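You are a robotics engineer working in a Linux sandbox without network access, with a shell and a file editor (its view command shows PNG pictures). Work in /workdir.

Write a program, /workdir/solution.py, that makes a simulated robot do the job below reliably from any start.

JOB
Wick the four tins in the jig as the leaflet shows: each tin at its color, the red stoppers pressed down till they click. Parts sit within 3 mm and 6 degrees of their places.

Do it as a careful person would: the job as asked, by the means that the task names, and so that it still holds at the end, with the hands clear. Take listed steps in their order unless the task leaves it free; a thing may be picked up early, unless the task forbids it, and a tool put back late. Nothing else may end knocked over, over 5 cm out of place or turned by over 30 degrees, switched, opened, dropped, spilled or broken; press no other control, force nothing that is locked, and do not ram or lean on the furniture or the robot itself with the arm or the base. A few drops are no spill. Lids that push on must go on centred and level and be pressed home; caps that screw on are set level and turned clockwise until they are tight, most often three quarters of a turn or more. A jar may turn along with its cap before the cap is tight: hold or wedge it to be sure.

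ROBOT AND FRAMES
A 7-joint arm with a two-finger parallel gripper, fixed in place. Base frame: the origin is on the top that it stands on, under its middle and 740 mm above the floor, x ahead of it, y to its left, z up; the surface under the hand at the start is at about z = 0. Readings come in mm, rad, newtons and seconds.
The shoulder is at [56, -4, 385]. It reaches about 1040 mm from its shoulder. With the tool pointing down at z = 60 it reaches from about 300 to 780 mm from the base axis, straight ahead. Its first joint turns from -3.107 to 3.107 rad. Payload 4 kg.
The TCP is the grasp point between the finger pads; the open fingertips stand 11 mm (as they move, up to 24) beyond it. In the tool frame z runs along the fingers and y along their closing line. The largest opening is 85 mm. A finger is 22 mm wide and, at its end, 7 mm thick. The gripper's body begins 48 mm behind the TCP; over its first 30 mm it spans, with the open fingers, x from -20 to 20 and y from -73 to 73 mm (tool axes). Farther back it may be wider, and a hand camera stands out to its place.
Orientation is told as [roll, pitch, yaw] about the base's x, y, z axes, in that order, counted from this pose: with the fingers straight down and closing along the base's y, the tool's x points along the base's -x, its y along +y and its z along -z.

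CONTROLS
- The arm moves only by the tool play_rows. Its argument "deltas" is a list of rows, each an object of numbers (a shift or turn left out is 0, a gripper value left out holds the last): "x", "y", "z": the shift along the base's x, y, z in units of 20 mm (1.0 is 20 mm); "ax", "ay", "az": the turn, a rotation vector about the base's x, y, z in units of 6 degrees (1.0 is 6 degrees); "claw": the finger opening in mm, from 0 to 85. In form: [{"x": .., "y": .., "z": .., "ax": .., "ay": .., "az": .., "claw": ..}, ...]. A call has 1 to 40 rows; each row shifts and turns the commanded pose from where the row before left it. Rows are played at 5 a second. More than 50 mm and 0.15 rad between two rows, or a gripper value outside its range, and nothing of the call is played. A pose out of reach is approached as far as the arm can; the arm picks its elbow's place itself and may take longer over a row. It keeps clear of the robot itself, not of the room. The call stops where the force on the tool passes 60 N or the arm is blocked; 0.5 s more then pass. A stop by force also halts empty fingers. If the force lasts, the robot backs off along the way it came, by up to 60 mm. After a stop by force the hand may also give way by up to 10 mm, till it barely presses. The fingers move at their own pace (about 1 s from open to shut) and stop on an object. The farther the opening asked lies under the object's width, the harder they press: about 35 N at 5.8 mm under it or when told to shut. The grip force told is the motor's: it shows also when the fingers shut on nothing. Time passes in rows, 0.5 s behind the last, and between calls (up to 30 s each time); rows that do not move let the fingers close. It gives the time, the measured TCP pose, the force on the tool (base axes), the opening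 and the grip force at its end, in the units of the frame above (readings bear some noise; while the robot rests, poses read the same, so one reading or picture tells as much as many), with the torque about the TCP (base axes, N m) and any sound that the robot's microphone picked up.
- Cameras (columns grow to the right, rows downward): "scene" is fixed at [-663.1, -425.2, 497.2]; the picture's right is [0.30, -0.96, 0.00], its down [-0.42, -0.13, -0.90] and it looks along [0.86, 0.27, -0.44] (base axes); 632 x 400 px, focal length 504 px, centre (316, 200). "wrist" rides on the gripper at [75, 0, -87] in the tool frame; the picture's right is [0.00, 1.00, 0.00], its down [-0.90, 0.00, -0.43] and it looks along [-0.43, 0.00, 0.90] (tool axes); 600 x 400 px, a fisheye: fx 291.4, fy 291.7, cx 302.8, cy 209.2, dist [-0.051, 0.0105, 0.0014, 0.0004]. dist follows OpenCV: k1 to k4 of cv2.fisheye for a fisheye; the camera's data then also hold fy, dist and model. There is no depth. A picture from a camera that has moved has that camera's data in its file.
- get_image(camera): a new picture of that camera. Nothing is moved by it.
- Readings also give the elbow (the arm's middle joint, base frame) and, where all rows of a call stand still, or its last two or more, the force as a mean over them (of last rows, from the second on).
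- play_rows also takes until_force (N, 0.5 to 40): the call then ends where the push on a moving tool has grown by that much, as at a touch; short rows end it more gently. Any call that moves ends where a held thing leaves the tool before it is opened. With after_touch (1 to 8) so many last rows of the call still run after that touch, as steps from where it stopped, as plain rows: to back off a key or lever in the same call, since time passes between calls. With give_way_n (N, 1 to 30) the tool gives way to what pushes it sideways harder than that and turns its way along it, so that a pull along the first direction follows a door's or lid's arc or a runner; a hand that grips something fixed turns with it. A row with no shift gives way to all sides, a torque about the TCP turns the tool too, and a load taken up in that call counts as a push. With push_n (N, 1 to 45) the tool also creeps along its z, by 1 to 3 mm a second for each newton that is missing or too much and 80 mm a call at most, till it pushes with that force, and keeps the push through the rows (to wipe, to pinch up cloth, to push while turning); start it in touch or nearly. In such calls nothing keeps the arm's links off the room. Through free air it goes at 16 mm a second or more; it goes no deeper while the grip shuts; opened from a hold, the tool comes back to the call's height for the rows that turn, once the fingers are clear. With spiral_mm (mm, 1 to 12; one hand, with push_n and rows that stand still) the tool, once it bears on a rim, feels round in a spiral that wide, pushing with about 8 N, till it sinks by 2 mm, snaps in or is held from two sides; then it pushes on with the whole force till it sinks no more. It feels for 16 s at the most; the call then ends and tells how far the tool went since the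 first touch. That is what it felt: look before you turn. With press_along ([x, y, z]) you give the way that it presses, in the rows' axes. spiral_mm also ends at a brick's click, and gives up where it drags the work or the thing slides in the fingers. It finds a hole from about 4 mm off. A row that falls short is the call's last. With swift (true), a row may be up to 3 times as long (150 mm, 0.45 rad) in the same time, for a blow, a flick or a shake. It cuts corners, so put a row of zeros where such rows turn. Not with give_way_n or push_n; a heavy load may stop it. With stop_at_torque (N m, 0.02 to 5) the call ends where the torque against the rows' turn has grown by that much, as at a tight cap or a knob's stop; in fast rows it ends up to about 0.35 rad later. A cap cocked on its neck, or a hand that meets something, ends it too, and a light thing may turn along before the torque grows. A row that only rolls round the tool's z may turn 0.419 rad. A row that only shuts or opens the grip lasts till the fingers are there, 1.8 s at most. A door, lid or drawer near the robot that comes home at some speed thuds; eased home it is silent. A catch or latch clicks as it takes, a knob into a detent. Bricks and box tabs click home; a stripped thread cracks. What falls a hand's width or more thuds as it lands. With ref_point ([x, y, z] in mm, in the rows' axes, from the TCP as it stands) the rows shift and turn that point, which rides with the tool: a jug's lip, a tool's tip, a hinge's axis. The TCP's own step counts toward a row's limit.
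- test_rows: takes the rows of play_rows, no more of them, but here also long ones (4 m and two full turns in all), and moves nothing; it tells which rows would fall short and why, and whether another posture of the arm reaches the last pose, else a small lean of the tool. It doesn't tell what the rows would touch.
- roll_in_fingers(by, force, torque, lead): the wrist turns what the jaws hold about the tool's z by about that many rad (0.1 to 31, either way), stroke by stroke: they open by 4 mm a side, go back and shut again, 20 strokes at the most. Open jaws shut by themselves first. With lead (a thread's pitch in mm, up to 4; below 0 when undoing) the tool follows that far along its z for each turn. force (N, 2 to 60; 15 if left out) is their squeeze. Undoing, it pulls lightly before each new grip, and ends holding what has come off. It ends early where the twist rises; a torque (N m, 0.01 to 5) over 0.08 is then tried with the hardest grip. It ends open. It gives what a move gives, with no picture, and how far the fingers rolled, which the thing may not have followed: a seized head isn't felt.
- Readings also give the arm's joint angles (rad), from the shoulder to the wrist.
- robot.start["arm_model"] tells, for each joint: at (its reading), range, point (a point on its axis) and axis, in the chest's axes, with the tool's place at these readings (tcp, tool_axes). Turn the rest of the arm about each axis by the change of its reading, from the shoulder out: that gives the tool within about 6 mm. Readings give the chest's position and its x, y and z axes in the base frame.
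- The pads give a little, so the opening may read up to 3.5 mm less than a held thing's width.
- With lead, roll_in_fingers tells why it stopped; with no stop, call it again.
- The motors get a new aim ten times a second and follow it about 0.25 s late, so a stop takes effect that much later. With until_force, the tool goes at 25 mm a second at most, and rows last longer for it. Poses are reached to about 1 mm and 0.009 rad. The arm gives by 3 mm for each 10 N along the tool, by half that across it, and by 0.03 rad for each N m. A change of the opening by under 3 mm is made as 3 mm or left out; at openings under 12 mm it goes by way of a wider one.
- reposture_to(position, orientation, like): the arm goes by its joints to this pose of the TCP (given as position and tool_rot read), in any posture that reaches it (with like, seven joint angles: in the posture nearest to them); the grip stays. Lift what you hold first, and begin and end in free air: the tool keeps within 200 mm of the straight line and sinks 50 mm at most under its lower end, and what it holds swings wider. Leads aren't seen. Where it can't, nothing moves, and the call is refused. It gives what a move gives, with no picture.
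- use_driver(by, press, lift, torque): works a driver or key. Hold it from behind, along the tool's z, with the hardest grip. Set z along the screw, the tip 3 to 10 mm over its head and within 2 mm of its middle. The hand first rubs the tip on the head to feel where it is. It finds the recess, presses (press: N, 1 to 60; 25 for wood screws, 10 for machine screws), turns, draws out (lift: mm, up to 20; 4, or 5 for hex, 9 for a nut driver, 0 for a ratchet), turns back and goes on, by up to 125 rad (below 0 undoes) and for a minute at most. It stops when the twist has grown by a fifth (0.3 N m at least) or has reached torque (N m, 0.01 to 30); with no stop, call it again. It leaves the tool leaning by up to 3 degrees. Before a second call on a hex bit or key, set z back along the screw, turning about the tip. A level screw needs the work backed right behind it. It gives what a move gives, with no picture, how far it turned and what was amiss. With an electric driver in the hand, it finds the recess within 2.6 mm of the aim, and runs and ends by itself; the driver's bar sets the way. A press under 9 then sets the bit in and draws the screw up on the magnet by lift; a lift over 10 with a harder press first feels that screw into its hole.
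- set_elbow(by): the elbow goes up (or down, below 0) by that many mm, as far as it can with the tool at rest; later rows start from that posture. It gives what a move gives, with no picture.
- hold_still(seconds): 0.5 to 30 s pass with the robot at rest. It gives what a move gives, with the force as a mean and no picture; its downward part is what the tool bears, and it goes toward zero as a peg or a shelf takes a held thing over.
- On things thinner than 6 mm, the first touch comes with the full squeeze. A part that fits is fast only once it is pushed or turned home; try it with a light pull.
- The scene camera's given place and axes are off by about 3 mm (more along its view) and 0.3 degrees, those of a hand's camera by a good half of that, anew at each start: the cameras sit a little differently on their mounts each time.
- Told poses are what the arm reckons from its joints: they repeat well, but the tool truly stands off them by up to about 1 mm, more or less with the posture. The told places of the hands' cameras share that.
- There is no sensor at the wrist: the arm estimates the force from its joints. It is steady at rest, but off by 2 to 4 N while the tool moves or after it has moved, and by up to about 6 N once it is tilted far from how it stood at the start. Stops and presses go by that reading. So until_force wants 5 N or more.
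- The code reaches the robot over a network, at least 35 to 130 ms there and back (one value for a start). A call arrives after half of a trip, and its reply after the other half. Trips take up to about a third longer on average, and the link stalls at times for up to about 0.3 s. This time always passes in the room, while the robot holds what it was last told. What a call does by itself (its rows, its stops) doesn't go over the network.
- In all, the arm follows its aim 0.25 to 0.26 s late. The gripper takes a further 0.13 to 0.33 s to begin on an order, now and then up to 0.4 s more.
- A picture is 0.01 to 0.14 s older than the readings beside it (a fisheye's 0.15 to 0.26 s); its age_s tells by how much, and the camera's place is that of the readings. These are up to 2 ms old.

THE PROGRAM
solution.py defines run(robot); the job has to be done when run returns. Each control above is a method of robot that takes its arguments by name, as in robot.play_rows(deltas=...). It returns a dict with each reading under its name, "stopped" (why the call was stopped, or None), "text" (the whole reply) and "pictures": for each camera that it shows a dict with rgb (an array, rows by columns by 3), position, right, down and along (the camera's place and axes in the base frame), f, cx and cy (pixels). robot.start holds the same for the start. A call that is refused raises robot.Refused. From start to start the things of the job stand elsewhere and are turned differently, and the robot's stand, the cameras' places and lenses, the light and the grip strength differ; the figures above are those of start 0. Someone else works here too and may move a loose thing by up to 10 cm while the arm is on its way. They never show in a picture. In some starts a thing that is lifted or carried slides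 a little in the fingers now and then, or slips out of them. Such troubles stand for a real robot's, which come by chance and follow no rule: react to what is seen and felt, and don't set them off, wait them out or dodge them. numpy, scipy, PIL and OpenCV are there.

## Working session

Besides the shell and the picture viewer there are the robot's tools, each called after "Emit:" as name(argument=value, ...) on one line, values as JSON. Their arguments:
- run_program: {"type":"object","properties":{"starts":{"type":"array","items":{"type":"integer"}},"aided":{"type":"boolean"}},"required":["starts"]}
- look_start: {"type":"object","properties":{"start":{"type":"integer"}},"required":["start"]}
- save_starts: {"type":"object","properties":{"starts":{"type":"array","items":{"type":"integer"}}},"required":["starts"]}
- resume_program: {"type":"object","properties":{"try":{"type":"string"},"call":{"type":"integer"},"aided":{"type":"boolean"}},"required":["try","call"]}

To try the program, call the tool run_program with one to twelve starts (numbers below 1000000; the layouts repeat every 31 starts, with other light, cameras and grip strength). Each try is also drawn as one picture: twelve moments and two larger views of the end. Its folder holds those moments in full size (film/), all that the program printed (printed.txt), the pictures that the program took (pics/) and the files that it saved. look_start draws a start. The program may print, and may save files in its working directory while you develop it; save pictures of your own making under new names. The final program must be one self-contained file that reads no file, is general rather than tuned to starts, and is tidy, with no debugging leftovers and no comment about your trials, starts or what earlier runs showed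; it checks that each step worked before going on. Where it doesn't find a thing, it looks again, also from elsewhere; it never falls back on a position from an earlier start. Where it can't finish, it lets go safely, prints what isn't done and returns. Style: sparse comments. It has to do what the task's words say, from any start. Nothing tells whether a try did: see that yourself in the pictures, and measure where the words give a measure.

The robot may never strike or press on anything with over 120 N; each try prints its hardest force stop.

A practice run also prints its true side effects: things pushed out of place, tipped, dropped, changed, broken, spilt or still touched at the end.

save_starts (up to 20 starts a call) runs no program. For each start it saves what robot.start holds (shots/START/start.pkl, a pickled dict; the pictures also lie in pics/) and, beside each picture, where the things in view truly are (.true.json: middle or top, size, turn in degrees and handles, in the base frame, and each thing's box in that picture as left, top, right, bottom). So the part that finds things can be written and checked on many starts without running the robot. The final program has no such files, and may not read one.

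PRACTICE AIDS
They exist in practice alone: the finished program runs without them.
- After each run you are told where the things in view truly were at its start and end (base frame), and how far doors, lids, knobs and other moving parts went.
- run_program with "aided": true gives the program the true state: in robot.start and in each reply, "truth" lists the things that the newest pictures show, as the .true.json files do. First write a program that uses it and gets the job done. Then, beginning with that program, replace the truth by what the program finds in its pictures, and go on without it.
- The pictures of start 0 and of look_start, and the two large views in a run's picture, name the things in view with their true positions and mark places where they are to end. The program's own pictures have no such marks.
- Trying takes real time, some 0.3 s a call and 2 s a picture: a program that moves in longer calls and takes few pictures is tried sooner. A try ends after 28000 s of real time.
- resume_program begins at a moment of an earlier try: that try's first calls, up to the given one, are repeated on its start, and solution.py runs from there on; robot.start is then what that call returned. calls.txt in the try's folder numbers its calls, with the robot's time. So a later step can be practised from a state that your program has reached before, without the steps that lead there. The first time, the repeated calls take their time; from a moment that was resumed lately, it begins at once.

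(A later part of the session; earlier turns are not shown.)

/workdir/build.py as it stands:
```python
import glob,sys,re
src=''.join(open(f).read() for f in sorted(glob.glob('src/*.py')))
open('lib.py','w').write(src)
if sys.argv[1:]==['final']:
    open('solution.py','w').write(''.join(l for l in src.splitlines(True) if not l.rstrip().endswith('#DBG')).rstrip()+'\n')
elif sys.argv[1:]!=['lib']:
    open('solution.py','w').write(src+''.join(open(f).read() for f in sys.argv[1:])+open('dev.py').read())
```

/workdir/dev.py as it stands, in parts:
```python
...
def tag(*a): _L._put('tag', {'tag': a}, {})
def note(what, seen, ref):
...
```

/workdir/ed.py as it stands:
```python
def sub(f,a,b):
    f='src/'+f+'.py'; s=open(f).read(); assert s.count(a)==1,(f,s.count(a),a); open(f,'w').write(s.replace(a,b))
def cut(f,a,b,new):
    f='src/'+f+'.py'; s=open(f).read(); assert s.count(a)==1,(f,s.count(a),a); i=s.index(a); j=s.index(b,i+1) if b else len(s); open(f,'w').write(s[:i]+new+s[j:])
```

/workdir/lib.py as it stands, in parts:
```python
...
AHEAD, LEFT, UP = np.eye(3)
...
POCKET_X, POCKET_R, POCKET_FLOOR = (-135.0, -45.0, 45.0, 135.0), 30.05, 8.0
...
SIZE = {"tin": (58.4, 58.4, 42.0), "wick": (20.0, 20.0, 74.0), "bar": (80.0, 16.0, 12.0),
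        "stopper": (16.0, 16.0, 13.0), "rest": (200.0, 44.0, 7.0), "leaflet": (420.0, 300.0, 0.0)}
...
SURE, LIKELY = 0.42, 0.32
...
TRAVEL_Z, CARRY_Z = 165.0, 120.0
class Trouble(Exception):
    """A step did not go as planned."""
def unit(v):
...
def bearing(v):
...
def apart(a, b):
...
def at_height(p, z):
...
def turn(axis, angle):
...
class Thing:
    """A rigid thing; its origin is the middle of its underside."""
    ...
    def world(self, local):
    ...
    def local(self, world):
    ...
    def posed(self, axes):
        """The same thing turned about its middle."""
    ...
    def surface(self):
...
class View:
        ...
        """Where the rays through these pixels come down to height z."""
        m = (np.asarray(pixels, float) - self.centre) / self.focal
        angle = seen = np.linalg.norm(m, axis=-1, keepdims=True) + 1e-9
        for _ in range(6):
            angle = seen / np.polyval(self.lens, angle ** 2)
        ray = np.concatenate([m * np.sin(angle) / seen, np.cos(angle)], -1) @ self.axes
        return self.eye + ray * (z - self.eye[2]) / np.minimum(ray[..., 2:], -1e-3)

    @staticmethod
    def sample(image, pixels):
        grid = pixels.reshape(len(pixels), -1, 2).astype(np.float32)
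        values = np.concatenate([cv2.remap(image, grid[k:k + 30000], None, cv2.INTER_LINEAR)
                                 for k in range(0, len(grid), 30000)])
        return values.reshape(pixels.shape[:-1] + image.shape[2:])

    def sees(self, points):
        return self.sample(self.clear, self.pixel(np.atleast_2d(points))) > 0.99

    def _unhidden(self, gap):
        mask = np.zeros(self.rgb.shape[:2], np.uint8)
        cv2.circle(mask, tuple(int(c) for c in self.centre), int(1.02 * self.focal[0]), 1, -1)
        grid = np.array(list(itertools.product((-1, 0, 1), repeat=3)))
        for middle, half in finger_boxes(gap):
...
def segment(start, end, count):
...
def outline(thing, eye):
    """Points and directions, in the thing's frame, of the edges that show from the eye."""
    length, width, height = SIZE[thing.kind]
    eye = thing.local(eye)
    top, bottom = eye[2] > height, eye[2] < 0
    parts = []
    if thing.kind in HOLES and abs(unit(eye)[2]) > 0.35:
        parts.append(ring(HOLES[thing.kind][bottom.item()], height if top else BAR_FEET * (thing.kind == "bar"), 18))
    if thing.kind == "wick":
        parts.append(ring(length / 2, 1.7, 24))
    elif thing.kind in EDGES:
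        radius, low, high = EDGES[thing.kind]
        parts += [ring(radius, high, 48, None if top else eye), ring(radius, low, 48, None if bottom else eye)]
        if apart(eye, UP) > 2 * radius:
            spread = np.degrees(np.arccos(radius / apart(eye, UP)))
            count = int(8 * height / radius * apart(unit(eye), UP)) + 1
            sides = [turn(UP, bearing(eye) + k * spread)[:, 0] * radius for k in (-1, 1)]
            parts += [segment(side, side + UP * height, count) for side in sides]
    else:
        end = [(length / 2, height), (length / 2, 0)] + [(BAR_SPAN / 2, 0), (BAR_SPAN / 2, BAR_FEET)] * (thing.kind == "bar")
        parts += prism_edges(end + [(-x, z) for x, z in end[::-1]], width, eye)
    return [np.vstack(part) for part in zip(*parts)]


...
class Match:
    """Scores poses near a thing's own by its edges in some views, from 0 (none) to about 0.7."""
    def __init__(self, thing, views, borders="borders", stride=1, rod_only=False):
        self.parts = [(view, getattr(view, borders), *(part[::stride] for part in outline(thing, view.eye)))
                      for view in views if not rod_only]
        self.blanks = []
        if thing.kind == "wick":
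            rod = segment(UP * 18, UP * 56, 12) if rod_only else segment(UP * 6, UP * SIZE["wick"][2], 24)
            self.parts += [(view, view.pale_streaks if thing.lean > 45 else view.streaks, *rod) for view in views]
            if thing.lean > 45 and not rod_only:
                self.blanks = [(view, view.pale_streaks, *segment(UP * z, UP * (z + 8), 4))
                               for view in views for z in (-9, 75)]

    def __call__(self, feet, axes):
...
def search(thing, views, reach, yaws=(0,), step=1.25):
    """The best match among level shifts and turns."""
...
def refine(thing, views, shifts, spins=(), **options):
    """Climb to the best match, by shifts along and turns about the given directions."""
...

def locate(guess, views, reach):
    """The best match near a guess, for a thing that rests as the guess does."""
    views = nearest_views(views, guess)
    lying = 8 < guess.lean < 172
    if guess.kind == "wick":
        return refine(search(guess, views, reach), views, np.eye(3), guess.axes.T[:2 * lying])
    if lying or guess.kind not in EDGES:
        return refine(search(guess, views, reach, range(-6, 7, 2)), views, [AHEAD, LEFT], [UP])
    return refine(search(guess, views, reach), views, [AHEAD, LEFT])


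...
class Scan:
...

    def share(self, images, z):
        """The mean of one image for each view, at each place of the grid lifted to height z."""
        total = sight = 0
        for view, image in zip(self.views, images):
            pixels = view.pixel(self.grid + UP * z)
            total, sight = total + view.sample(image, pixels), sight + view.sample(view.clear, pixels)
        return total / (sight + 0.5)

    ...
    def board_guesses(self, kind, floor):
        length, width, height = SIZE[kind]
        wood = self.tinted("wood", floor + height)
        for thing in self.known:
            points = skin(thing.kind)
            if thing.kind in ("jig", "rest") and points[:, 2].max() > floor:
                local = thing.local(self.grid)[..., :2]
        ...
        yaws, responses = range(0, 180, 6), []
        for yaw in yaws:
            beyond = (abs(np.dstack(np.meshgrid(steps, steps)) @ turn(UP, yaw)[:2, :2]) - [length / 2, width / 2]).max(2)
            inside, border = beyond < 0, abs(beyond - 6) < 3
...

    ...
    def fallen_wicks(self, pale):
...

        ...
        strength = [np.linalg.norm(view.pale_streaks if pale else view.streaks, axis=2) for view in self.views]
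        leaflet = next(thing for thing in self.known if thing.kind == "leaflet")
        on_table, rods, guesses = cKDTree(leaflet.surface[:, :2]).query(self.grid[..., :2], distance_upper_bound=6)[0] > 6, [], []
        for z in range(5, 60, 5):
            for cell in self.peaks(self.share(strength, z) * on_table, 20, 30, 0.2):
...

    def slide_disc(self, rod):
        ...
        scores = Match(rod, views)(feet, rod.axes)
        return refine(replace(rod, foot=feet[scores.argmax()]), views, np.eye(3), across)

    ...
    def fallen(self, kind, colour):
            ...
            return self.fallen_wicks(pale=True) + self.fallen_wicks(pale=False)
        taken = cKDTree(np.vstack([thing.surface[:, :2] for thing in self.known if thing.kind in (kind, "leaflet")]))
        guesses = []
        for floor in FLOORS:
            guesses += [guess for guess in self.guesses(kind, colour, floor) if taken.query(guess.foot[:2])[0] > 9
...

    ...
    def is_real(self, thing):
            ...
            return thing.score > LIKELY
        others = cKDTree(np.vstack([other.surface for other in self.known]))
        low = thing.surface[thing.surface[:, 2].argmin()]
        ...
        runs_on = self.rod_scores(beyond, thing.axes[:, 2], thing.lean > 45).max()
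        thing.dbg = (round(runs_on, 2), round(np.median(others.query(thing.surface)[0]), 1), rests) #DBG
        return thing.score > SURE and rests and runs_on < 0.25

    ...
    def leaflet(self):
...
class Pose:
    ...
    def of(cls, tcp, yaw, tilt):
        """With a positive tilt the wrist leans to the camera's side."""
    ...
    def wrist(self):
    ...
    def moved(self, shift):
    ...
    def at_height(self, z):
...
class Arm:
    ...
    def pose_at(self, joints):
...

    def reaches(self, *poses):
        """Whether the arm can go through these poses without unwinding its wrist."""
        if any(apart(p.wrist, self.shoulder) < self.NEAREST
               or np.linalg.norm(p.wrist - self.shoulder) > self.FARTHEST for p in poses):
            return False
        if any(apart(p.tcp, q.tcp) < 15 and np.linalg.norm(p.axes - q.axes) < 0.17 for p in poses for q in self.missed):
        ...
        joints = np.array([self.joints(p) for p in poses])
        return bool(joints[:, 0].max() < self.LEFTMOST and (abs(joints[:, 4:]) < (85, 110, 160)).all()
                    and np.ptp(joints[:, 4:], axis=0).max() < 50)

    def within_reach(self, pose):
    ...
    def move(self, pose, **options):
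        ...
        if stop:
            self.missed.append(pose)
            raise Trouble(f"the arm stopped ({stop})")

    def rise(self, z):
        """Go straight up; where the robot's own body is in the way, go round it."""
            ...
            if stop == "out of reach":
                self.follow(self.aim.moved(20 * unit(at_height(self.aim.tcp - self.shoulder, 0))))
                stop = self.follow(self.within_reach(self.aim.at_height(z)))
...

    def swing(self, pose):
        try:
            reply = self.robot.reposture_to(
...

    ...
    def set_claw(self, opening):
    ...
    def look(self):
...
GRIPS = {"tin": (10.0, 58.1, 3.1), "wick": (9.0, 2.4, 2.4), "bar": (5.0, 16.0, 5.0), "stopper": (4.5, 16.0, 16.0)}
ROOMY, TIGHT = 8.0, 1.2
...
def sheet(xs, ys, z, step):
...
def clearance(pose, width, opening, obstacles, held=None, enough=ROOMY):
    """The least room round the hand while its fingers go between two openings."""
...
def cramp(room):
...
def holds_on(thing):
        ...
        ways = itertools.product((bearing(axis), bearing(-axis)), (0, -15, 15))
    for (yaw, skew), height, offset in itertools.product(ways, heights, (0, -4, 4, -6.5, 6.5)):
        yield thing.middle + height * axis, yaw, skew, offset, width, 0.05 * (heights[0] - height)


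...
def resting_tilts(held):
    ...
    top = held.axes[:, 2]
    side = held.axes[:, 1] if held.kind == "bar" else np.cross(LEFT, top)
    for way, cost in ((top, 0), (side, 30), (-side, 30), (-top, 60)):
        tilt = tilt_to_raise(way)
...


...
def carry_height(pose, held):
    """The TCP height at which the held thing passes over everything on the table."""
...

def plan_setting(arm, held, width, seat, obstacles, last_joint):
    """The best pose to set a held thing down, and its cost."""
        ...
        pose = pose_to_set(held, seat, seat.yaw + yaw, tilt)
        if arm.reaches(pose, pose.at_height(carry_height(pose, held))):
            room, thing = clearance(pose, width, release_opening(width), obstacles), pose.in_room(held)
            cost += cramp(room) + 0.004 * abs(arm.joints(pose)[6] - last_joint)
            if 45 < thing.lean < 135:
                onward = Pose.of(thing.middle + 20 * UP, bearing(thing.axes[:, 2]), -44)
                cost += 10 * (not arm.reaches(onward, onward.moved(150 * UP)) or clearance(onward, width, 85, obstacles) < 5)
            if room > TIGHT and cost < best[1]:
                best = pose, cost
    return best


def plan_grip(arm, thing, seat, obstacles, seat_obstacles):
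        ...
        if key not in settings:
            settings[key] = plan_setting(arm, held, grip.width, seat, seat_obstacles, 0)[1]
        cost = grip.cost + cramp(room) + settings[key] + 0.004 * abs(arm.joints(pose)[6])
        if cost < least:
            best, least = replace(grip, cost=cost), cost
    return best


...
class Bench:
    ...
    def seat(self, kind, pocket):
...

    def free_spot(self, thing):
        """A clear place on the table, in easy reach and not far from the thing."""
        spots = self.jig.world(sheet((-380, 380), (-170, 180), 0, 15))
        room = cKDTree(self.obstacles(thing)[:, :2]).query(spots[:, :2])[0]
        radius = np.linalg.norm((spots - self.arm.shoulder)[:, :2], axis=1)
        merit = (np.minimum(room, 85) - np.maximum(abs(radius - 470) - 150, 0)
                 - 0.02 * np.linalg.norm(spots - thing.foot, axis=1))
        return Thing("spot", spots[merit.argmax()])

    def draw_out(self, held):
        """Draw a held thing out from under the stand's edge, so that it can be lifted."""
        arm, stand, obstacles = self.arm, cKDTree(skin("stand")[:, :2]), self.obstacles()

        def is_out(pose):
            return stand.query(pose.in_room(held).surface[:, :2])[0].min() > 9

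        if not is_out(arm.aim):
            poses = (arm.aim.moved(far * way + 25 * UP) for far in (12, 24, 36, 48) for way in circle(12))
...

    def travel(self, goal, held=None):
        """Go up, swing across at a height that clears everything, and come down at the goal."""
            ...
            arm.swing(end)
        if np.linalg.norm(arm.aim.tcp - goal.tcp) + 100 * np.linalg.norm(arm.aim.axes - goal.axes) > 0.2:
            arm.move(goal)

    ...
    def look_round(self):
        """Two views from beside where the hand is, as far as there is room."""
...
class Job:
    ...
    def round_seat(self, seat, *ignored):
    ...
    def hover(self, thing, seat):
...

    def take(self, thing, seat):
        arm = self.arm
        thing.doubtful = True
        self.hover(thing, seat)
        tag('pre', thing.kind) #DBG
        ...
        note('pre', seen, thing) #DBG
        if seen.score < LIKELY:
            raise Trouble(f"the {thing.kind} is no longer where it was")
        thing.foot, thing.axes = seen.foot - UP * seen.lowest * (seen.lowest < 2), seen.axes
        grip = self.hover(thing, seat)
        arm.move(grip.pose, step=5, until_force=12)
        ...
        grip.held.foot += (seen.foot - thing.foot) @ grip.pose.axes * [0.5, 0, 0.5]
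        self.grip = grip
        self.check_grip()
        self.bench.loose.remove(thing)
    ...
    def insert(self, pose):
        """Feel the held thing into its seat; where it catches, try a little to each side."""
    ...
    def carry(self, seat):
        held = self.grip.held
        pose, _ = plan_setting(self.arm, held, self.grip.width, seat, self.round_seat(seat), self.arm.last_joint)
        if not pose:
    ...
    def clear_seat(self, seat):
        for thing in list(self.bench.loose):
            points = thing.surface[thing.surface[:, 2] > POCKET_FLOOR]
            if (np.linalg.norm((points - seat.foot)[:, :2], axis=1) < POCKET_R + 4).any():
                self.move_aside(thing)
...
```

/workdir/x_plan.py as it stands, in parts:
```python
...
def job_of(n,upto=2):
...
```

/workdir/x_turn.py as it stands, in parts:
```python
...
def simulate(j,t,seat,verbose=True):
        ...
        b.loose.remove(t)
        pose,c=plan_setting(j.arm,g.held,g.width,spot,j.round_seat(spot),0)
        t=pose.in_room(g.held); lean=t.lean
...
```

```bash
cd /workdir && cat > p10.py <<'E'
from ed import *
# lit top of a lying rod; the rod has to show by itself
sub('d_match','''            rod = segment(UP * 18, UP * 56, 12) if rod_only else segment(UP * 6, UP * SIZE["wick"][2], 24)
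            self.parts += [(view, view.pale_streaks if thing.lean > 45 else view.streaks, *rod) for view in views]
            if thing.lean > 45 and not rod_only:
                self.blanks = [(view, view.pale_streaks, *segment(UP * z, UP * (z + 8), 4))
                               for view in views for z in (-9, 75)]
''','''            # Of a lying wick, the lit upper side shows.
            lying = thing.lean > 45
            low, high, count = (18, 56, 12) if rod_only else (6, SIZE["wick"][2], 24)
            side = 1.6 * thing.axes[2] * lying
            rod = segment(side + UP * low, side + UP * high, count)
            self.parts += [(view, view.pale_streaks if lying else view.streaks, *rod) for view in views]
            if lying and not rod_only:
                self.blanks = [(view, view.pale_streaks, *segment(side + UP * z, side + UP * (z + 8), 4))
                               for view in views for z in (-9, 75)]
''')
sub('e_scan','''def locate(guess''','''def fit_fallen_wick(guess, views):
    """Refine the whole pose; something round with no rod on it does not count."""
    wick = refine(guess, views, np.eye(3), guess.axes.T[:2])
    return replace(wick, score=min(wick.score, Match(wick, views, rod_only=True)(wick.foot, wick.axes)[0]))


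def locate(guess''')
sub('e_scan','''        return refine(search(guess, views, reach), views, np.eye(3), guess.axes.T[:2 * lying])
''','''        guess = search(guess, views, reach)
        return fit_fallen_wick(guess, views) if lying else refine(guess, views, np.eye(3))
''')
sub('e_scan','''        return refine(replace(rod, foot=feet[scores.argmax()]), views, np.eye(3), across)''','''        return fit_fallen_wick(replace(rod, foot=feet[scores.argmax()]), views)''')
sub('e_scan','''        leaflet = next(thing for thing in self.known if thing.kind == "leaflet")
        on_table, rods, guesses = cKDTree(leaflet.surface[:, :2]).query(self.grid[..., :2], distance_upper_bound=6)[0] > 6, [], []
''','''        on_table = self.footprints("leaflet", "stand").query(self.grid[..., :2], distance_upper_bound=14)[0] > 14
        rods, guesses = [], []
''')
sub('e_scan','''    def share(self''','''    def footprints(self, *kinds):
        return cKDTree(np.vstack([thing.surface[:, :2] for thing in self.known if thing.kind in kinds]))

    def share(self''')
sub('e_scan','''        taken = cKDTree(np.vstack([thing.surface[:, :2] for thing in self.known if thing.kind in (kind, "leaflet")]))
        guesses = []
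''','''        taken, guesses = self.footprints(kind, "leaflet"), []
''')
cut('e_scan','''        others = cKDTree(np.vstack([other.surface''','''        beyond =''','''        low = thing.foot[2] - SIZE["wick"][0] / 2 * np.sin(np.radians(thing.lean))
        rests = low > -4 and (low < 3.5 or self.footprints("jig", "rest", "tin").query(thing.foot[:2])[0] < 25)
        rests &= self.footprints("stand").query(thing.middle[:2])[0] > 14
''')
sub('e_scan','''        thing.dbg = (round(runs_on, 2), round(np.median(others.query(thing.surface)[0]), 1), rests) #DBG
''','''        thing.dbg = (round(runs_on, 2), rests) #DBG
''')
# margins, split swings
sub('g_arm','''    def reaches(self, *poses):
        """Whether the arm can go through these poses without unwinding its wrist."""
        if any(apart(p.wrist, self.shoulder) < self.NEAREST
               or np.linalg.norm(p.wrist - self.shoulder) > self.FARTHEST for p in poses):
''','''    def halfway(self, start, end):
        return self.pose_at((self.joints(start) + self.joints(end)) / 2)

    def outward(self, pose):
        return unit(at_height(pose.tcp - self.shoulder, 0))

    def reaches(self, *poses, spare=0.0):
        """Whether the arm can go through these poses without unwinding its wrist."""
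        if any(apart(p.wrist, self.shoulder) < self.NEAREST + spare
               or np.linalg.norm(p.wrist - self.shoulder) > self.FARTHEST - spare for p in poses):
''')
sub('g_arm','''        return bool(joints[:, 0].max() < self.LEFTMOST and (abs(joints[:, 4:]) < (85, 110, 160)).all()
                    and np.ptp(joints[:, 4:], axis=0).max() < 50)''','''        room = np.r_[self.LEFTMOST - joints[:, 0], (85, 110, 160) - abs(joints[:, 4:]).max(0),
                     50 - np.ptp(joints[:, 4:], axis=0)]
        return room.min() > spare / 3''')
sub('g_arm','''self.aim.moved(20 * unit(at_height(self.aim.tcp - self.shoulder, 0)))''','''self.aim.moved(20 * self.outward(self.aim))''')
sub('g_arm','''    def swing(self, pose):
''','''    def swing(self, pose, splits=2):
        """Go to the pose by the joints, in stages if the whole swing is too wide."""
''')
sub('g_arm','''            self.missed.append(pose)
            raise Trouble(f"the arm cannot get there ({refusal})") from None
''','''            print('  refused', splits, self.joints(self.aim).round(), self.joints(pose).round(), self.aim.tcp.round(), pose.tcp.round()) #DBG
            if not splits:
                self.missed.append(pose)
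                raise Trouble(f"the arm cannot get there ({refusal})") from None
            for stage in (self.halfway(self.aim, pose), pose):
                self.swing(stage, splits - 1)
            return
''')
sub('h_plan','''def plan_setting(arm, held, width, seat, obstacles, last_joint):''','''def can_lean(arm, place, yaw, tilt, obstacles):
    """Whether the hand can come down at a place leaning far enough to turn a thing over."""
    pose = Pose.of(at_height(place, 30), yaw, tilt)
    return arm.reaches(pose, pose.moved(160 * UP), spare=12) and clearance(pose, 16, 85, obstacles) > 6


def plan_setting(arm, held, width, seat, obstacles, spare=0.0):''')
sub('h_plan','''        if arm.reaches(pose, pose.at_height(carry_height(pose, held))):
            room, thing''','''        if arm.reaches(pose, pose.at_height(carry_height(pose, held)), spare=spare):
            room, thing''')
sub('h_plan','''abs(arm.joints(pose)[6] - last_joint)''','''abs(arm.joints(pose)[6] - arm.last_joint)''')
cut('h_plan','''                onward = Pose.of''','''                best = pose, cost''','''                cost += 20 * (not can_lean(arm, thing.world(UP * SIZE[held.kind][2]), bearing(thing.axes[:, 2]), -50, obstacles))
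            if room > TIGHT + spare / 4 and cost < best[1]:
''')
sub('h_plan','''seat, seat_obstacles, 0)[1]
        cost = grip.cost + cramp(room) + settings[key] + 0.004 * abs(arm.joints(pose)[6])
        if cost < least:
''','''seat, seat_obstacles, spare=6)[1]
        spin = arm.joints(pose)[6]
        turning_back = apart(pose.tcp, arm.aim.tcp) < 40 and abs(spin - arm.last_joint) > 30
        cost = grip.cost + cramp(room) + settings[key] + 0.004 * abs(spin) + 4 * turning_back
        if cost < least:
''')
cut('i_bench','''    def free_spot''','''    def draw_out''','''    def free_spot(self, thing):
        """A clear place on the table, in easy reach; for a fallen thing, one with room to turn it over."""
        spots, obstacles = self.jig.world(sheet((-400, 400), (-170, 180), 0, 15)), self.obstacles(thing)
        room = cKDTree(obstacles[:, :2]).query(spots[:, :2])[0]
        radius = np.linalg.norm((spots - self.arm.shoulder)[:, :2], axis=1)
        merit = (np.minimum(room, 85) - np.maximum(abs(radius - 470) - 150, 0)
                 - 0.02 * np.linalg.norm(spots - thing.middle, axis=1))
        if thing.lean > 30:
            tried = []
            for k in np.argsort(-merit):
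                if len(tried) < 30 and all(apart(spots[k], spots[other]) > 40 for other in tried):
                    tried.append(k)
                    merit[k] += 25 * min(3, *(sum(can_lean(self.arm, spots[k], yaw, tilt, obstacles)
                                                  for yaw in range(0, 360, 20)) for tilt in (-50, 42)))
        return Thing("spot", spots[merit.argmax()])

''')
cut('i_bench','''    def travel''','''        if np.linalg.norm(arm.aim.tcp - goal.tcp) + 100''','''    def route(self, goal, held):
        """The poses of the lowest and straightest swing that clears everything."""
        arm, obstacles, routes = self.arm, self.obstacles(), []
        least = max(carry_height(pose, held) for pose in (arm.aim, goal)) if held else TRAVEL_Z
        for z, detour in sorted(itertools.product(np.arange(least, least + 241, 30), (0, 100)), key=sum):
            stops = [arm.within_reach(pose.at_height(max(z, pose.tcp[2]))) for pose in (arm.aim, goal)]
            if detour:
                middle = arm.halfway(*stops)
                stops.insert(1, arm.within_reach(middle.moved(detour * arm.outward(middle))))
                if not arm.reaches(stops[1]):
                    continue
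            joints = [arm.joints(stop) for stop in stops]
            room = [clearance(arm.pose_at(angles), arm.gap, arm.gap, obstacles, held, 22)
                    for first, last in zip(joints, joints[1:])
                    for angles in np.linspace(first, last, int(abs(last - first).max() / 4) + 3)]
            routes.append((round(min(room)), stops))
            if min(room) > max(6, min(room[0], room[-1]) - 3):
                break
        if max(r[0] for r in routes) < 7: print('  way', [r[0] for r in routes]) #DBG
        return max(routes, key=lambda route: route[0])[1]

    def travel(self, goal, held=None):
        """Go up, swing across, and come down at the goal."""
        arm = self.arm
        if apart(arm.aim.tcp, goal.tcp) > 15 or np.linalg.norm(arm.aim.axes - goal.axes) > 0.22:
            start, *stops = self.route(goal, held)
            arm.rise(start.tcp[2])
            for stop in stops:
                arm.swing(stop)
''')
cut('j_job','''        thing.doubtful = True
        self.hover''','''        self.grip = grip
''','''        thing.doubtful, upright = True, thing.lean < 8
        if upright:
            self.hover(thing, seat)
            tag('pre', thing.kind) #DBG
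            seen = locate(thing, self.bench.look_round(), 10)
            note('pre', seen, thing) #DBG
            self.update(thing, seen)
        grip = self.hover(thing, seat)
        arm.move(grip.pose, step=5, until_force=12)
        tag('at', thing.kind) #DBG
        view = arm.look()
        seen = refine(search(thing, [view], 5), [view], [AHEAD, LEFT])
        note('at', seen, thing) #DBG
        if seen.score < (0.25 if upright else 0.15) or (upright and apart(seen.foot, thing.foot) > 4):
            raise Trouble(f"the {thing.kind} is no longer where it was")
        arm.set_claw(grip.width - GRIPS[thing.kind][2])
        if upright:
            grip.held.foot += (seen.foot - thing.foot) @ grip.pose.axes * [0.5, 0, 0.5]
''')
sub('j_job','''    def take(self''','''    @staticmethod
    def update(thing, seen):
        if seen.score < LIKELY:
            raise Trouble(f"the {thing.kind} is no longer where it was")
        thing.foot, thing.axes = seen.foot - UP * seen.lowest * (seen.lowest < 2), seen.axes

    def take(self''')
sub('j_job','''        if seen.score < LIKELY:
            raise Trouble(f"the {thing.kind} is no longer where it was")
        thing.foot, thing.axes, thing.doubtful = seen.foot, seen.axes, False
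''','''        self.update(thing, seen)
        thing.doubtful = False
''')
sub('j_job','''self.round_seat(seat), self.arm.last_joint)''','''self.round_seat(seat))''')
sub('j_job','''            points = thing.surface[thing.surface[:, 2] > POCKET_FLOOR]
            if (np.linalg.norm((points - seat.foot)[:, :2], axis=1) < POCKET_R + 4).any():''','''            points = thing.surface[thing.surface[:, 2] > POCKET_FLOOR]
            if (np.linalg.norm((points - seat.foot)[:, :2], axis=1) < POCKET_R + (4 if seat.kind == "tin" else -3)).any():''')
E
python3 p10.py && python3 build.py lib && sed -i 's/j.round_seat(spot),0)/j.round_seat(spot))/' x_turn.py && cat > x_turn2.py <<'E'
from x_turn import *
for n,m,lean,b_ in ((19,(388.5,344.3,9.3),91,47),(20,(331,346,5.7),96.8,-96),(22,(393,179,9.3),91,-14),(11,(287,333,18),77,-175),(30,(336,286,18),76,174),(4,(352,339,5.7),96.8,-115)):
    j=job_of(n,1); b=j.bench; t0=time.time(); b.loose=[t for t in b.loose if t.kind!='wick']
    for p in range(3): b.stacks[p]['wick']=b.seat('wick',p)
    t=Thing('wick',np.array(m)-37*UP).posed(turn(UP,b_)@turn(LEFT,lean))
    print(n,b.jig.local(t.foot).round(),b.jig.local(t.world(74*UP)).round(),simulate(j,t,b.seat('wick',3)),round(time.time()-t0),'s')
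E
export OMP_NUM_THREADS=1; python3 x_turn2.py > o1 & python3 x_turn.py 0 9 > o2; wait; cat o1 o2
```

```text
19 [ 57. -80.  10.] [ 112. -131.    9.] ['NONE'] 1 s
20 [171. -52.  10.] [ 98. -44.   1.] ['NONE'] 2 s
22 [-22. -74.  10.] [ -40. -146.    9.] ['t-16>-14 l90 @[394 447] $60', 't-52>44 l0 @[394 447] $14', 'SEAT t0'] 5 s
11 [ 76. -91.  10.] [ 70. -19.  26.] ['t16>-56 l5 @[344 497] $29', 'SEAT t0'] 3 s
30 [-27. -87.   9.] [-20. -16.  27.] ['t0>-13 l90 @[133 502] $33', 't-52>44 l0 @[133 502] $13', 'SEAT t0'] 5 s
4 [ 62. -84.  10.] [ -4. -53.   1.] ['t28>34 l90 @[103 606] $71', 't0>6 l90 @[103 606] $33', 't40>-56 l0 @[103 606] $14', 'SEAT t0'] 8 s
0 wick 97 [ 495 -126] ['t-40>51 l5 @[ 537 -105] $29', 'SEAT t4'] 3 s
0 stopper 90 [  86 -513] ['t-28>42 l19 @[  86 -513] $18', 'SEAT t4'] 2 s
0 stopper 180 [  86 -513] ['t-52>37 l90 @[  86 -513] $40', 't-52>38 l0 @[  86 -513] $10', 'SEAT t4'] 6 s
0 bar 90 [  55 -524] ['t36>-44 l9 @[  55 -524] $16', 'SEAT t4'] 2 s
0 bar 180 [  55 -524] ['t-48>32 l100 @[  55 -524] $58', 't-48>31 l9 @[  55 -524] $15', 'SEAT t4'] 5 s
0 tin 90 [352 143] ['t44>-46 l0 @[558  19] $14', 'SEAT t-4'] 2 s
0 tin 180 [352 143] ['t44>-46 l90 @[558  19] $40', 't44>-46 l0 @[558  19] $10', 'SEAT t-4'] 6 s
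9 wick 97 [131 359] ['t40>-56 l0 @[102 448] $18', 'SEAT t0'] 3 s
9 stopper 90 [423  93] ['t0>0 l90 @[131 404] $30', 't-44>36 l9 @[131 404] $12', 'SEAT t0'] 3 s
9 stopper 180 [423  93] ['t-52>38 l90 @[131 404] $40', 't-44>36 l9 @[131 404] $12', 'SEAT t0'] 5 s
9 bar 90 [409 -10] ['t0>0 l90 @[131 404] $33', 't-44>36 l10 @[131 404] $15', 'SEAT t0'] 3 s
9 bar 180 [409 -10] ['t0>0 l179 @[131 404] $72', 't-36>33 l110 @[131 404] $60', 't-44>35 l10 @[131 404] $15', 'SEAT t0'] 6 s
9 tin 90 [161 611] ['t20>-50 l19 @[102 448] $16', 'SEAT t0'] 2 s
9 tin 180 [161 611] ['t-52>37 l90 @[102 448] $42', 't-52>38 l0 @[102 448] $10', 'SEAT t0'] 5 s
```

```bash
cd /workdir && cat > p11.py <<'E'
from ed import *
sub('h_plan','''    if thing.kind == "wick":
        heights = (27.0''','''    offsets = (0, -4, 4, -6.5, 6.5)
    if abs(axis[2]) < 0.3:
        point, across = (thing.world(UP) + 12 * UP, 2.0) if thing.kind == "wick" else (thing.middle, SIZE[thing.kind][2])
        for side, skew, offset in itertools.product((-90, 90), (0, -15, 15), offsets):
            yield point, bearing(axis) + side, skew, offset, across, 6
    if thing.kind == "wick":
        heights = (27.0''')
sub('h_plan','''itertools.product(ways, heights, (0, -4, 4, -6.5, 6.5))''','''itertools.product(ways, heights, offsets)''')
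sub('h_plan','''    side = held.axes[:, 1] if held.kind == "bar" else np.cross(LEFT, top)
''','''    side = held.axes[:, 1] if held.kind == "bar" else UP if abs(top[1]) > 0.72 else np.cross(LEFT, top)
''')
sub('j_job','''arm.set_claw(grip.width - GRIPS[thing.kind][2])''','''arm.set_claw(max(0.0, grip.width - GRIPS[thing.kind][2]))''')
E
python3 p11.py && python3 build.py t_sab.py; OMP_NUM_THREADS=1 python3 x_turn2.py
```

```text
19 [ 57. -80.  10.] [ 112. -131.    9.] ['t0>0 l91 @[394 496] $39', 't-52>44 l0 @[394 496] $13', 'SEAT t0'] 6 s
20 [171. -52.  10.] [ 98. -44.   1.] ['t0>0 l96 @[394 448] $44', 't-52>44 l0 @[394 448] $14', 'SEAT t0'] 7 s
22 [-22. -74.  10.] [ -40. -146.    9.] ['t-16>-14 l90 @[394 447] $60', 't-52>44 l0 @[394 447] $14', 'SEAT t0'] 6 s
11 [ 76. -91.  10.] [ 70. -19.  26.] ['t16>-56 l5 @[344 497] $29', 'SEAT t0'] 4 s
30 [-27. -87.   9.] [-20. -16.  27.] ['t0>-13 l90 @[133 502] $33', 't-52>44 l0 @[133 502] $13', 'SEAT t0'] 6 s
4 [ 62. -84.  10.] [ -4. -53.   1.] ['t0>0 l96 @[103 606] $39', 't40>-56 l0 @[103 606] $14', 'SEAT t0'] 4 s
```

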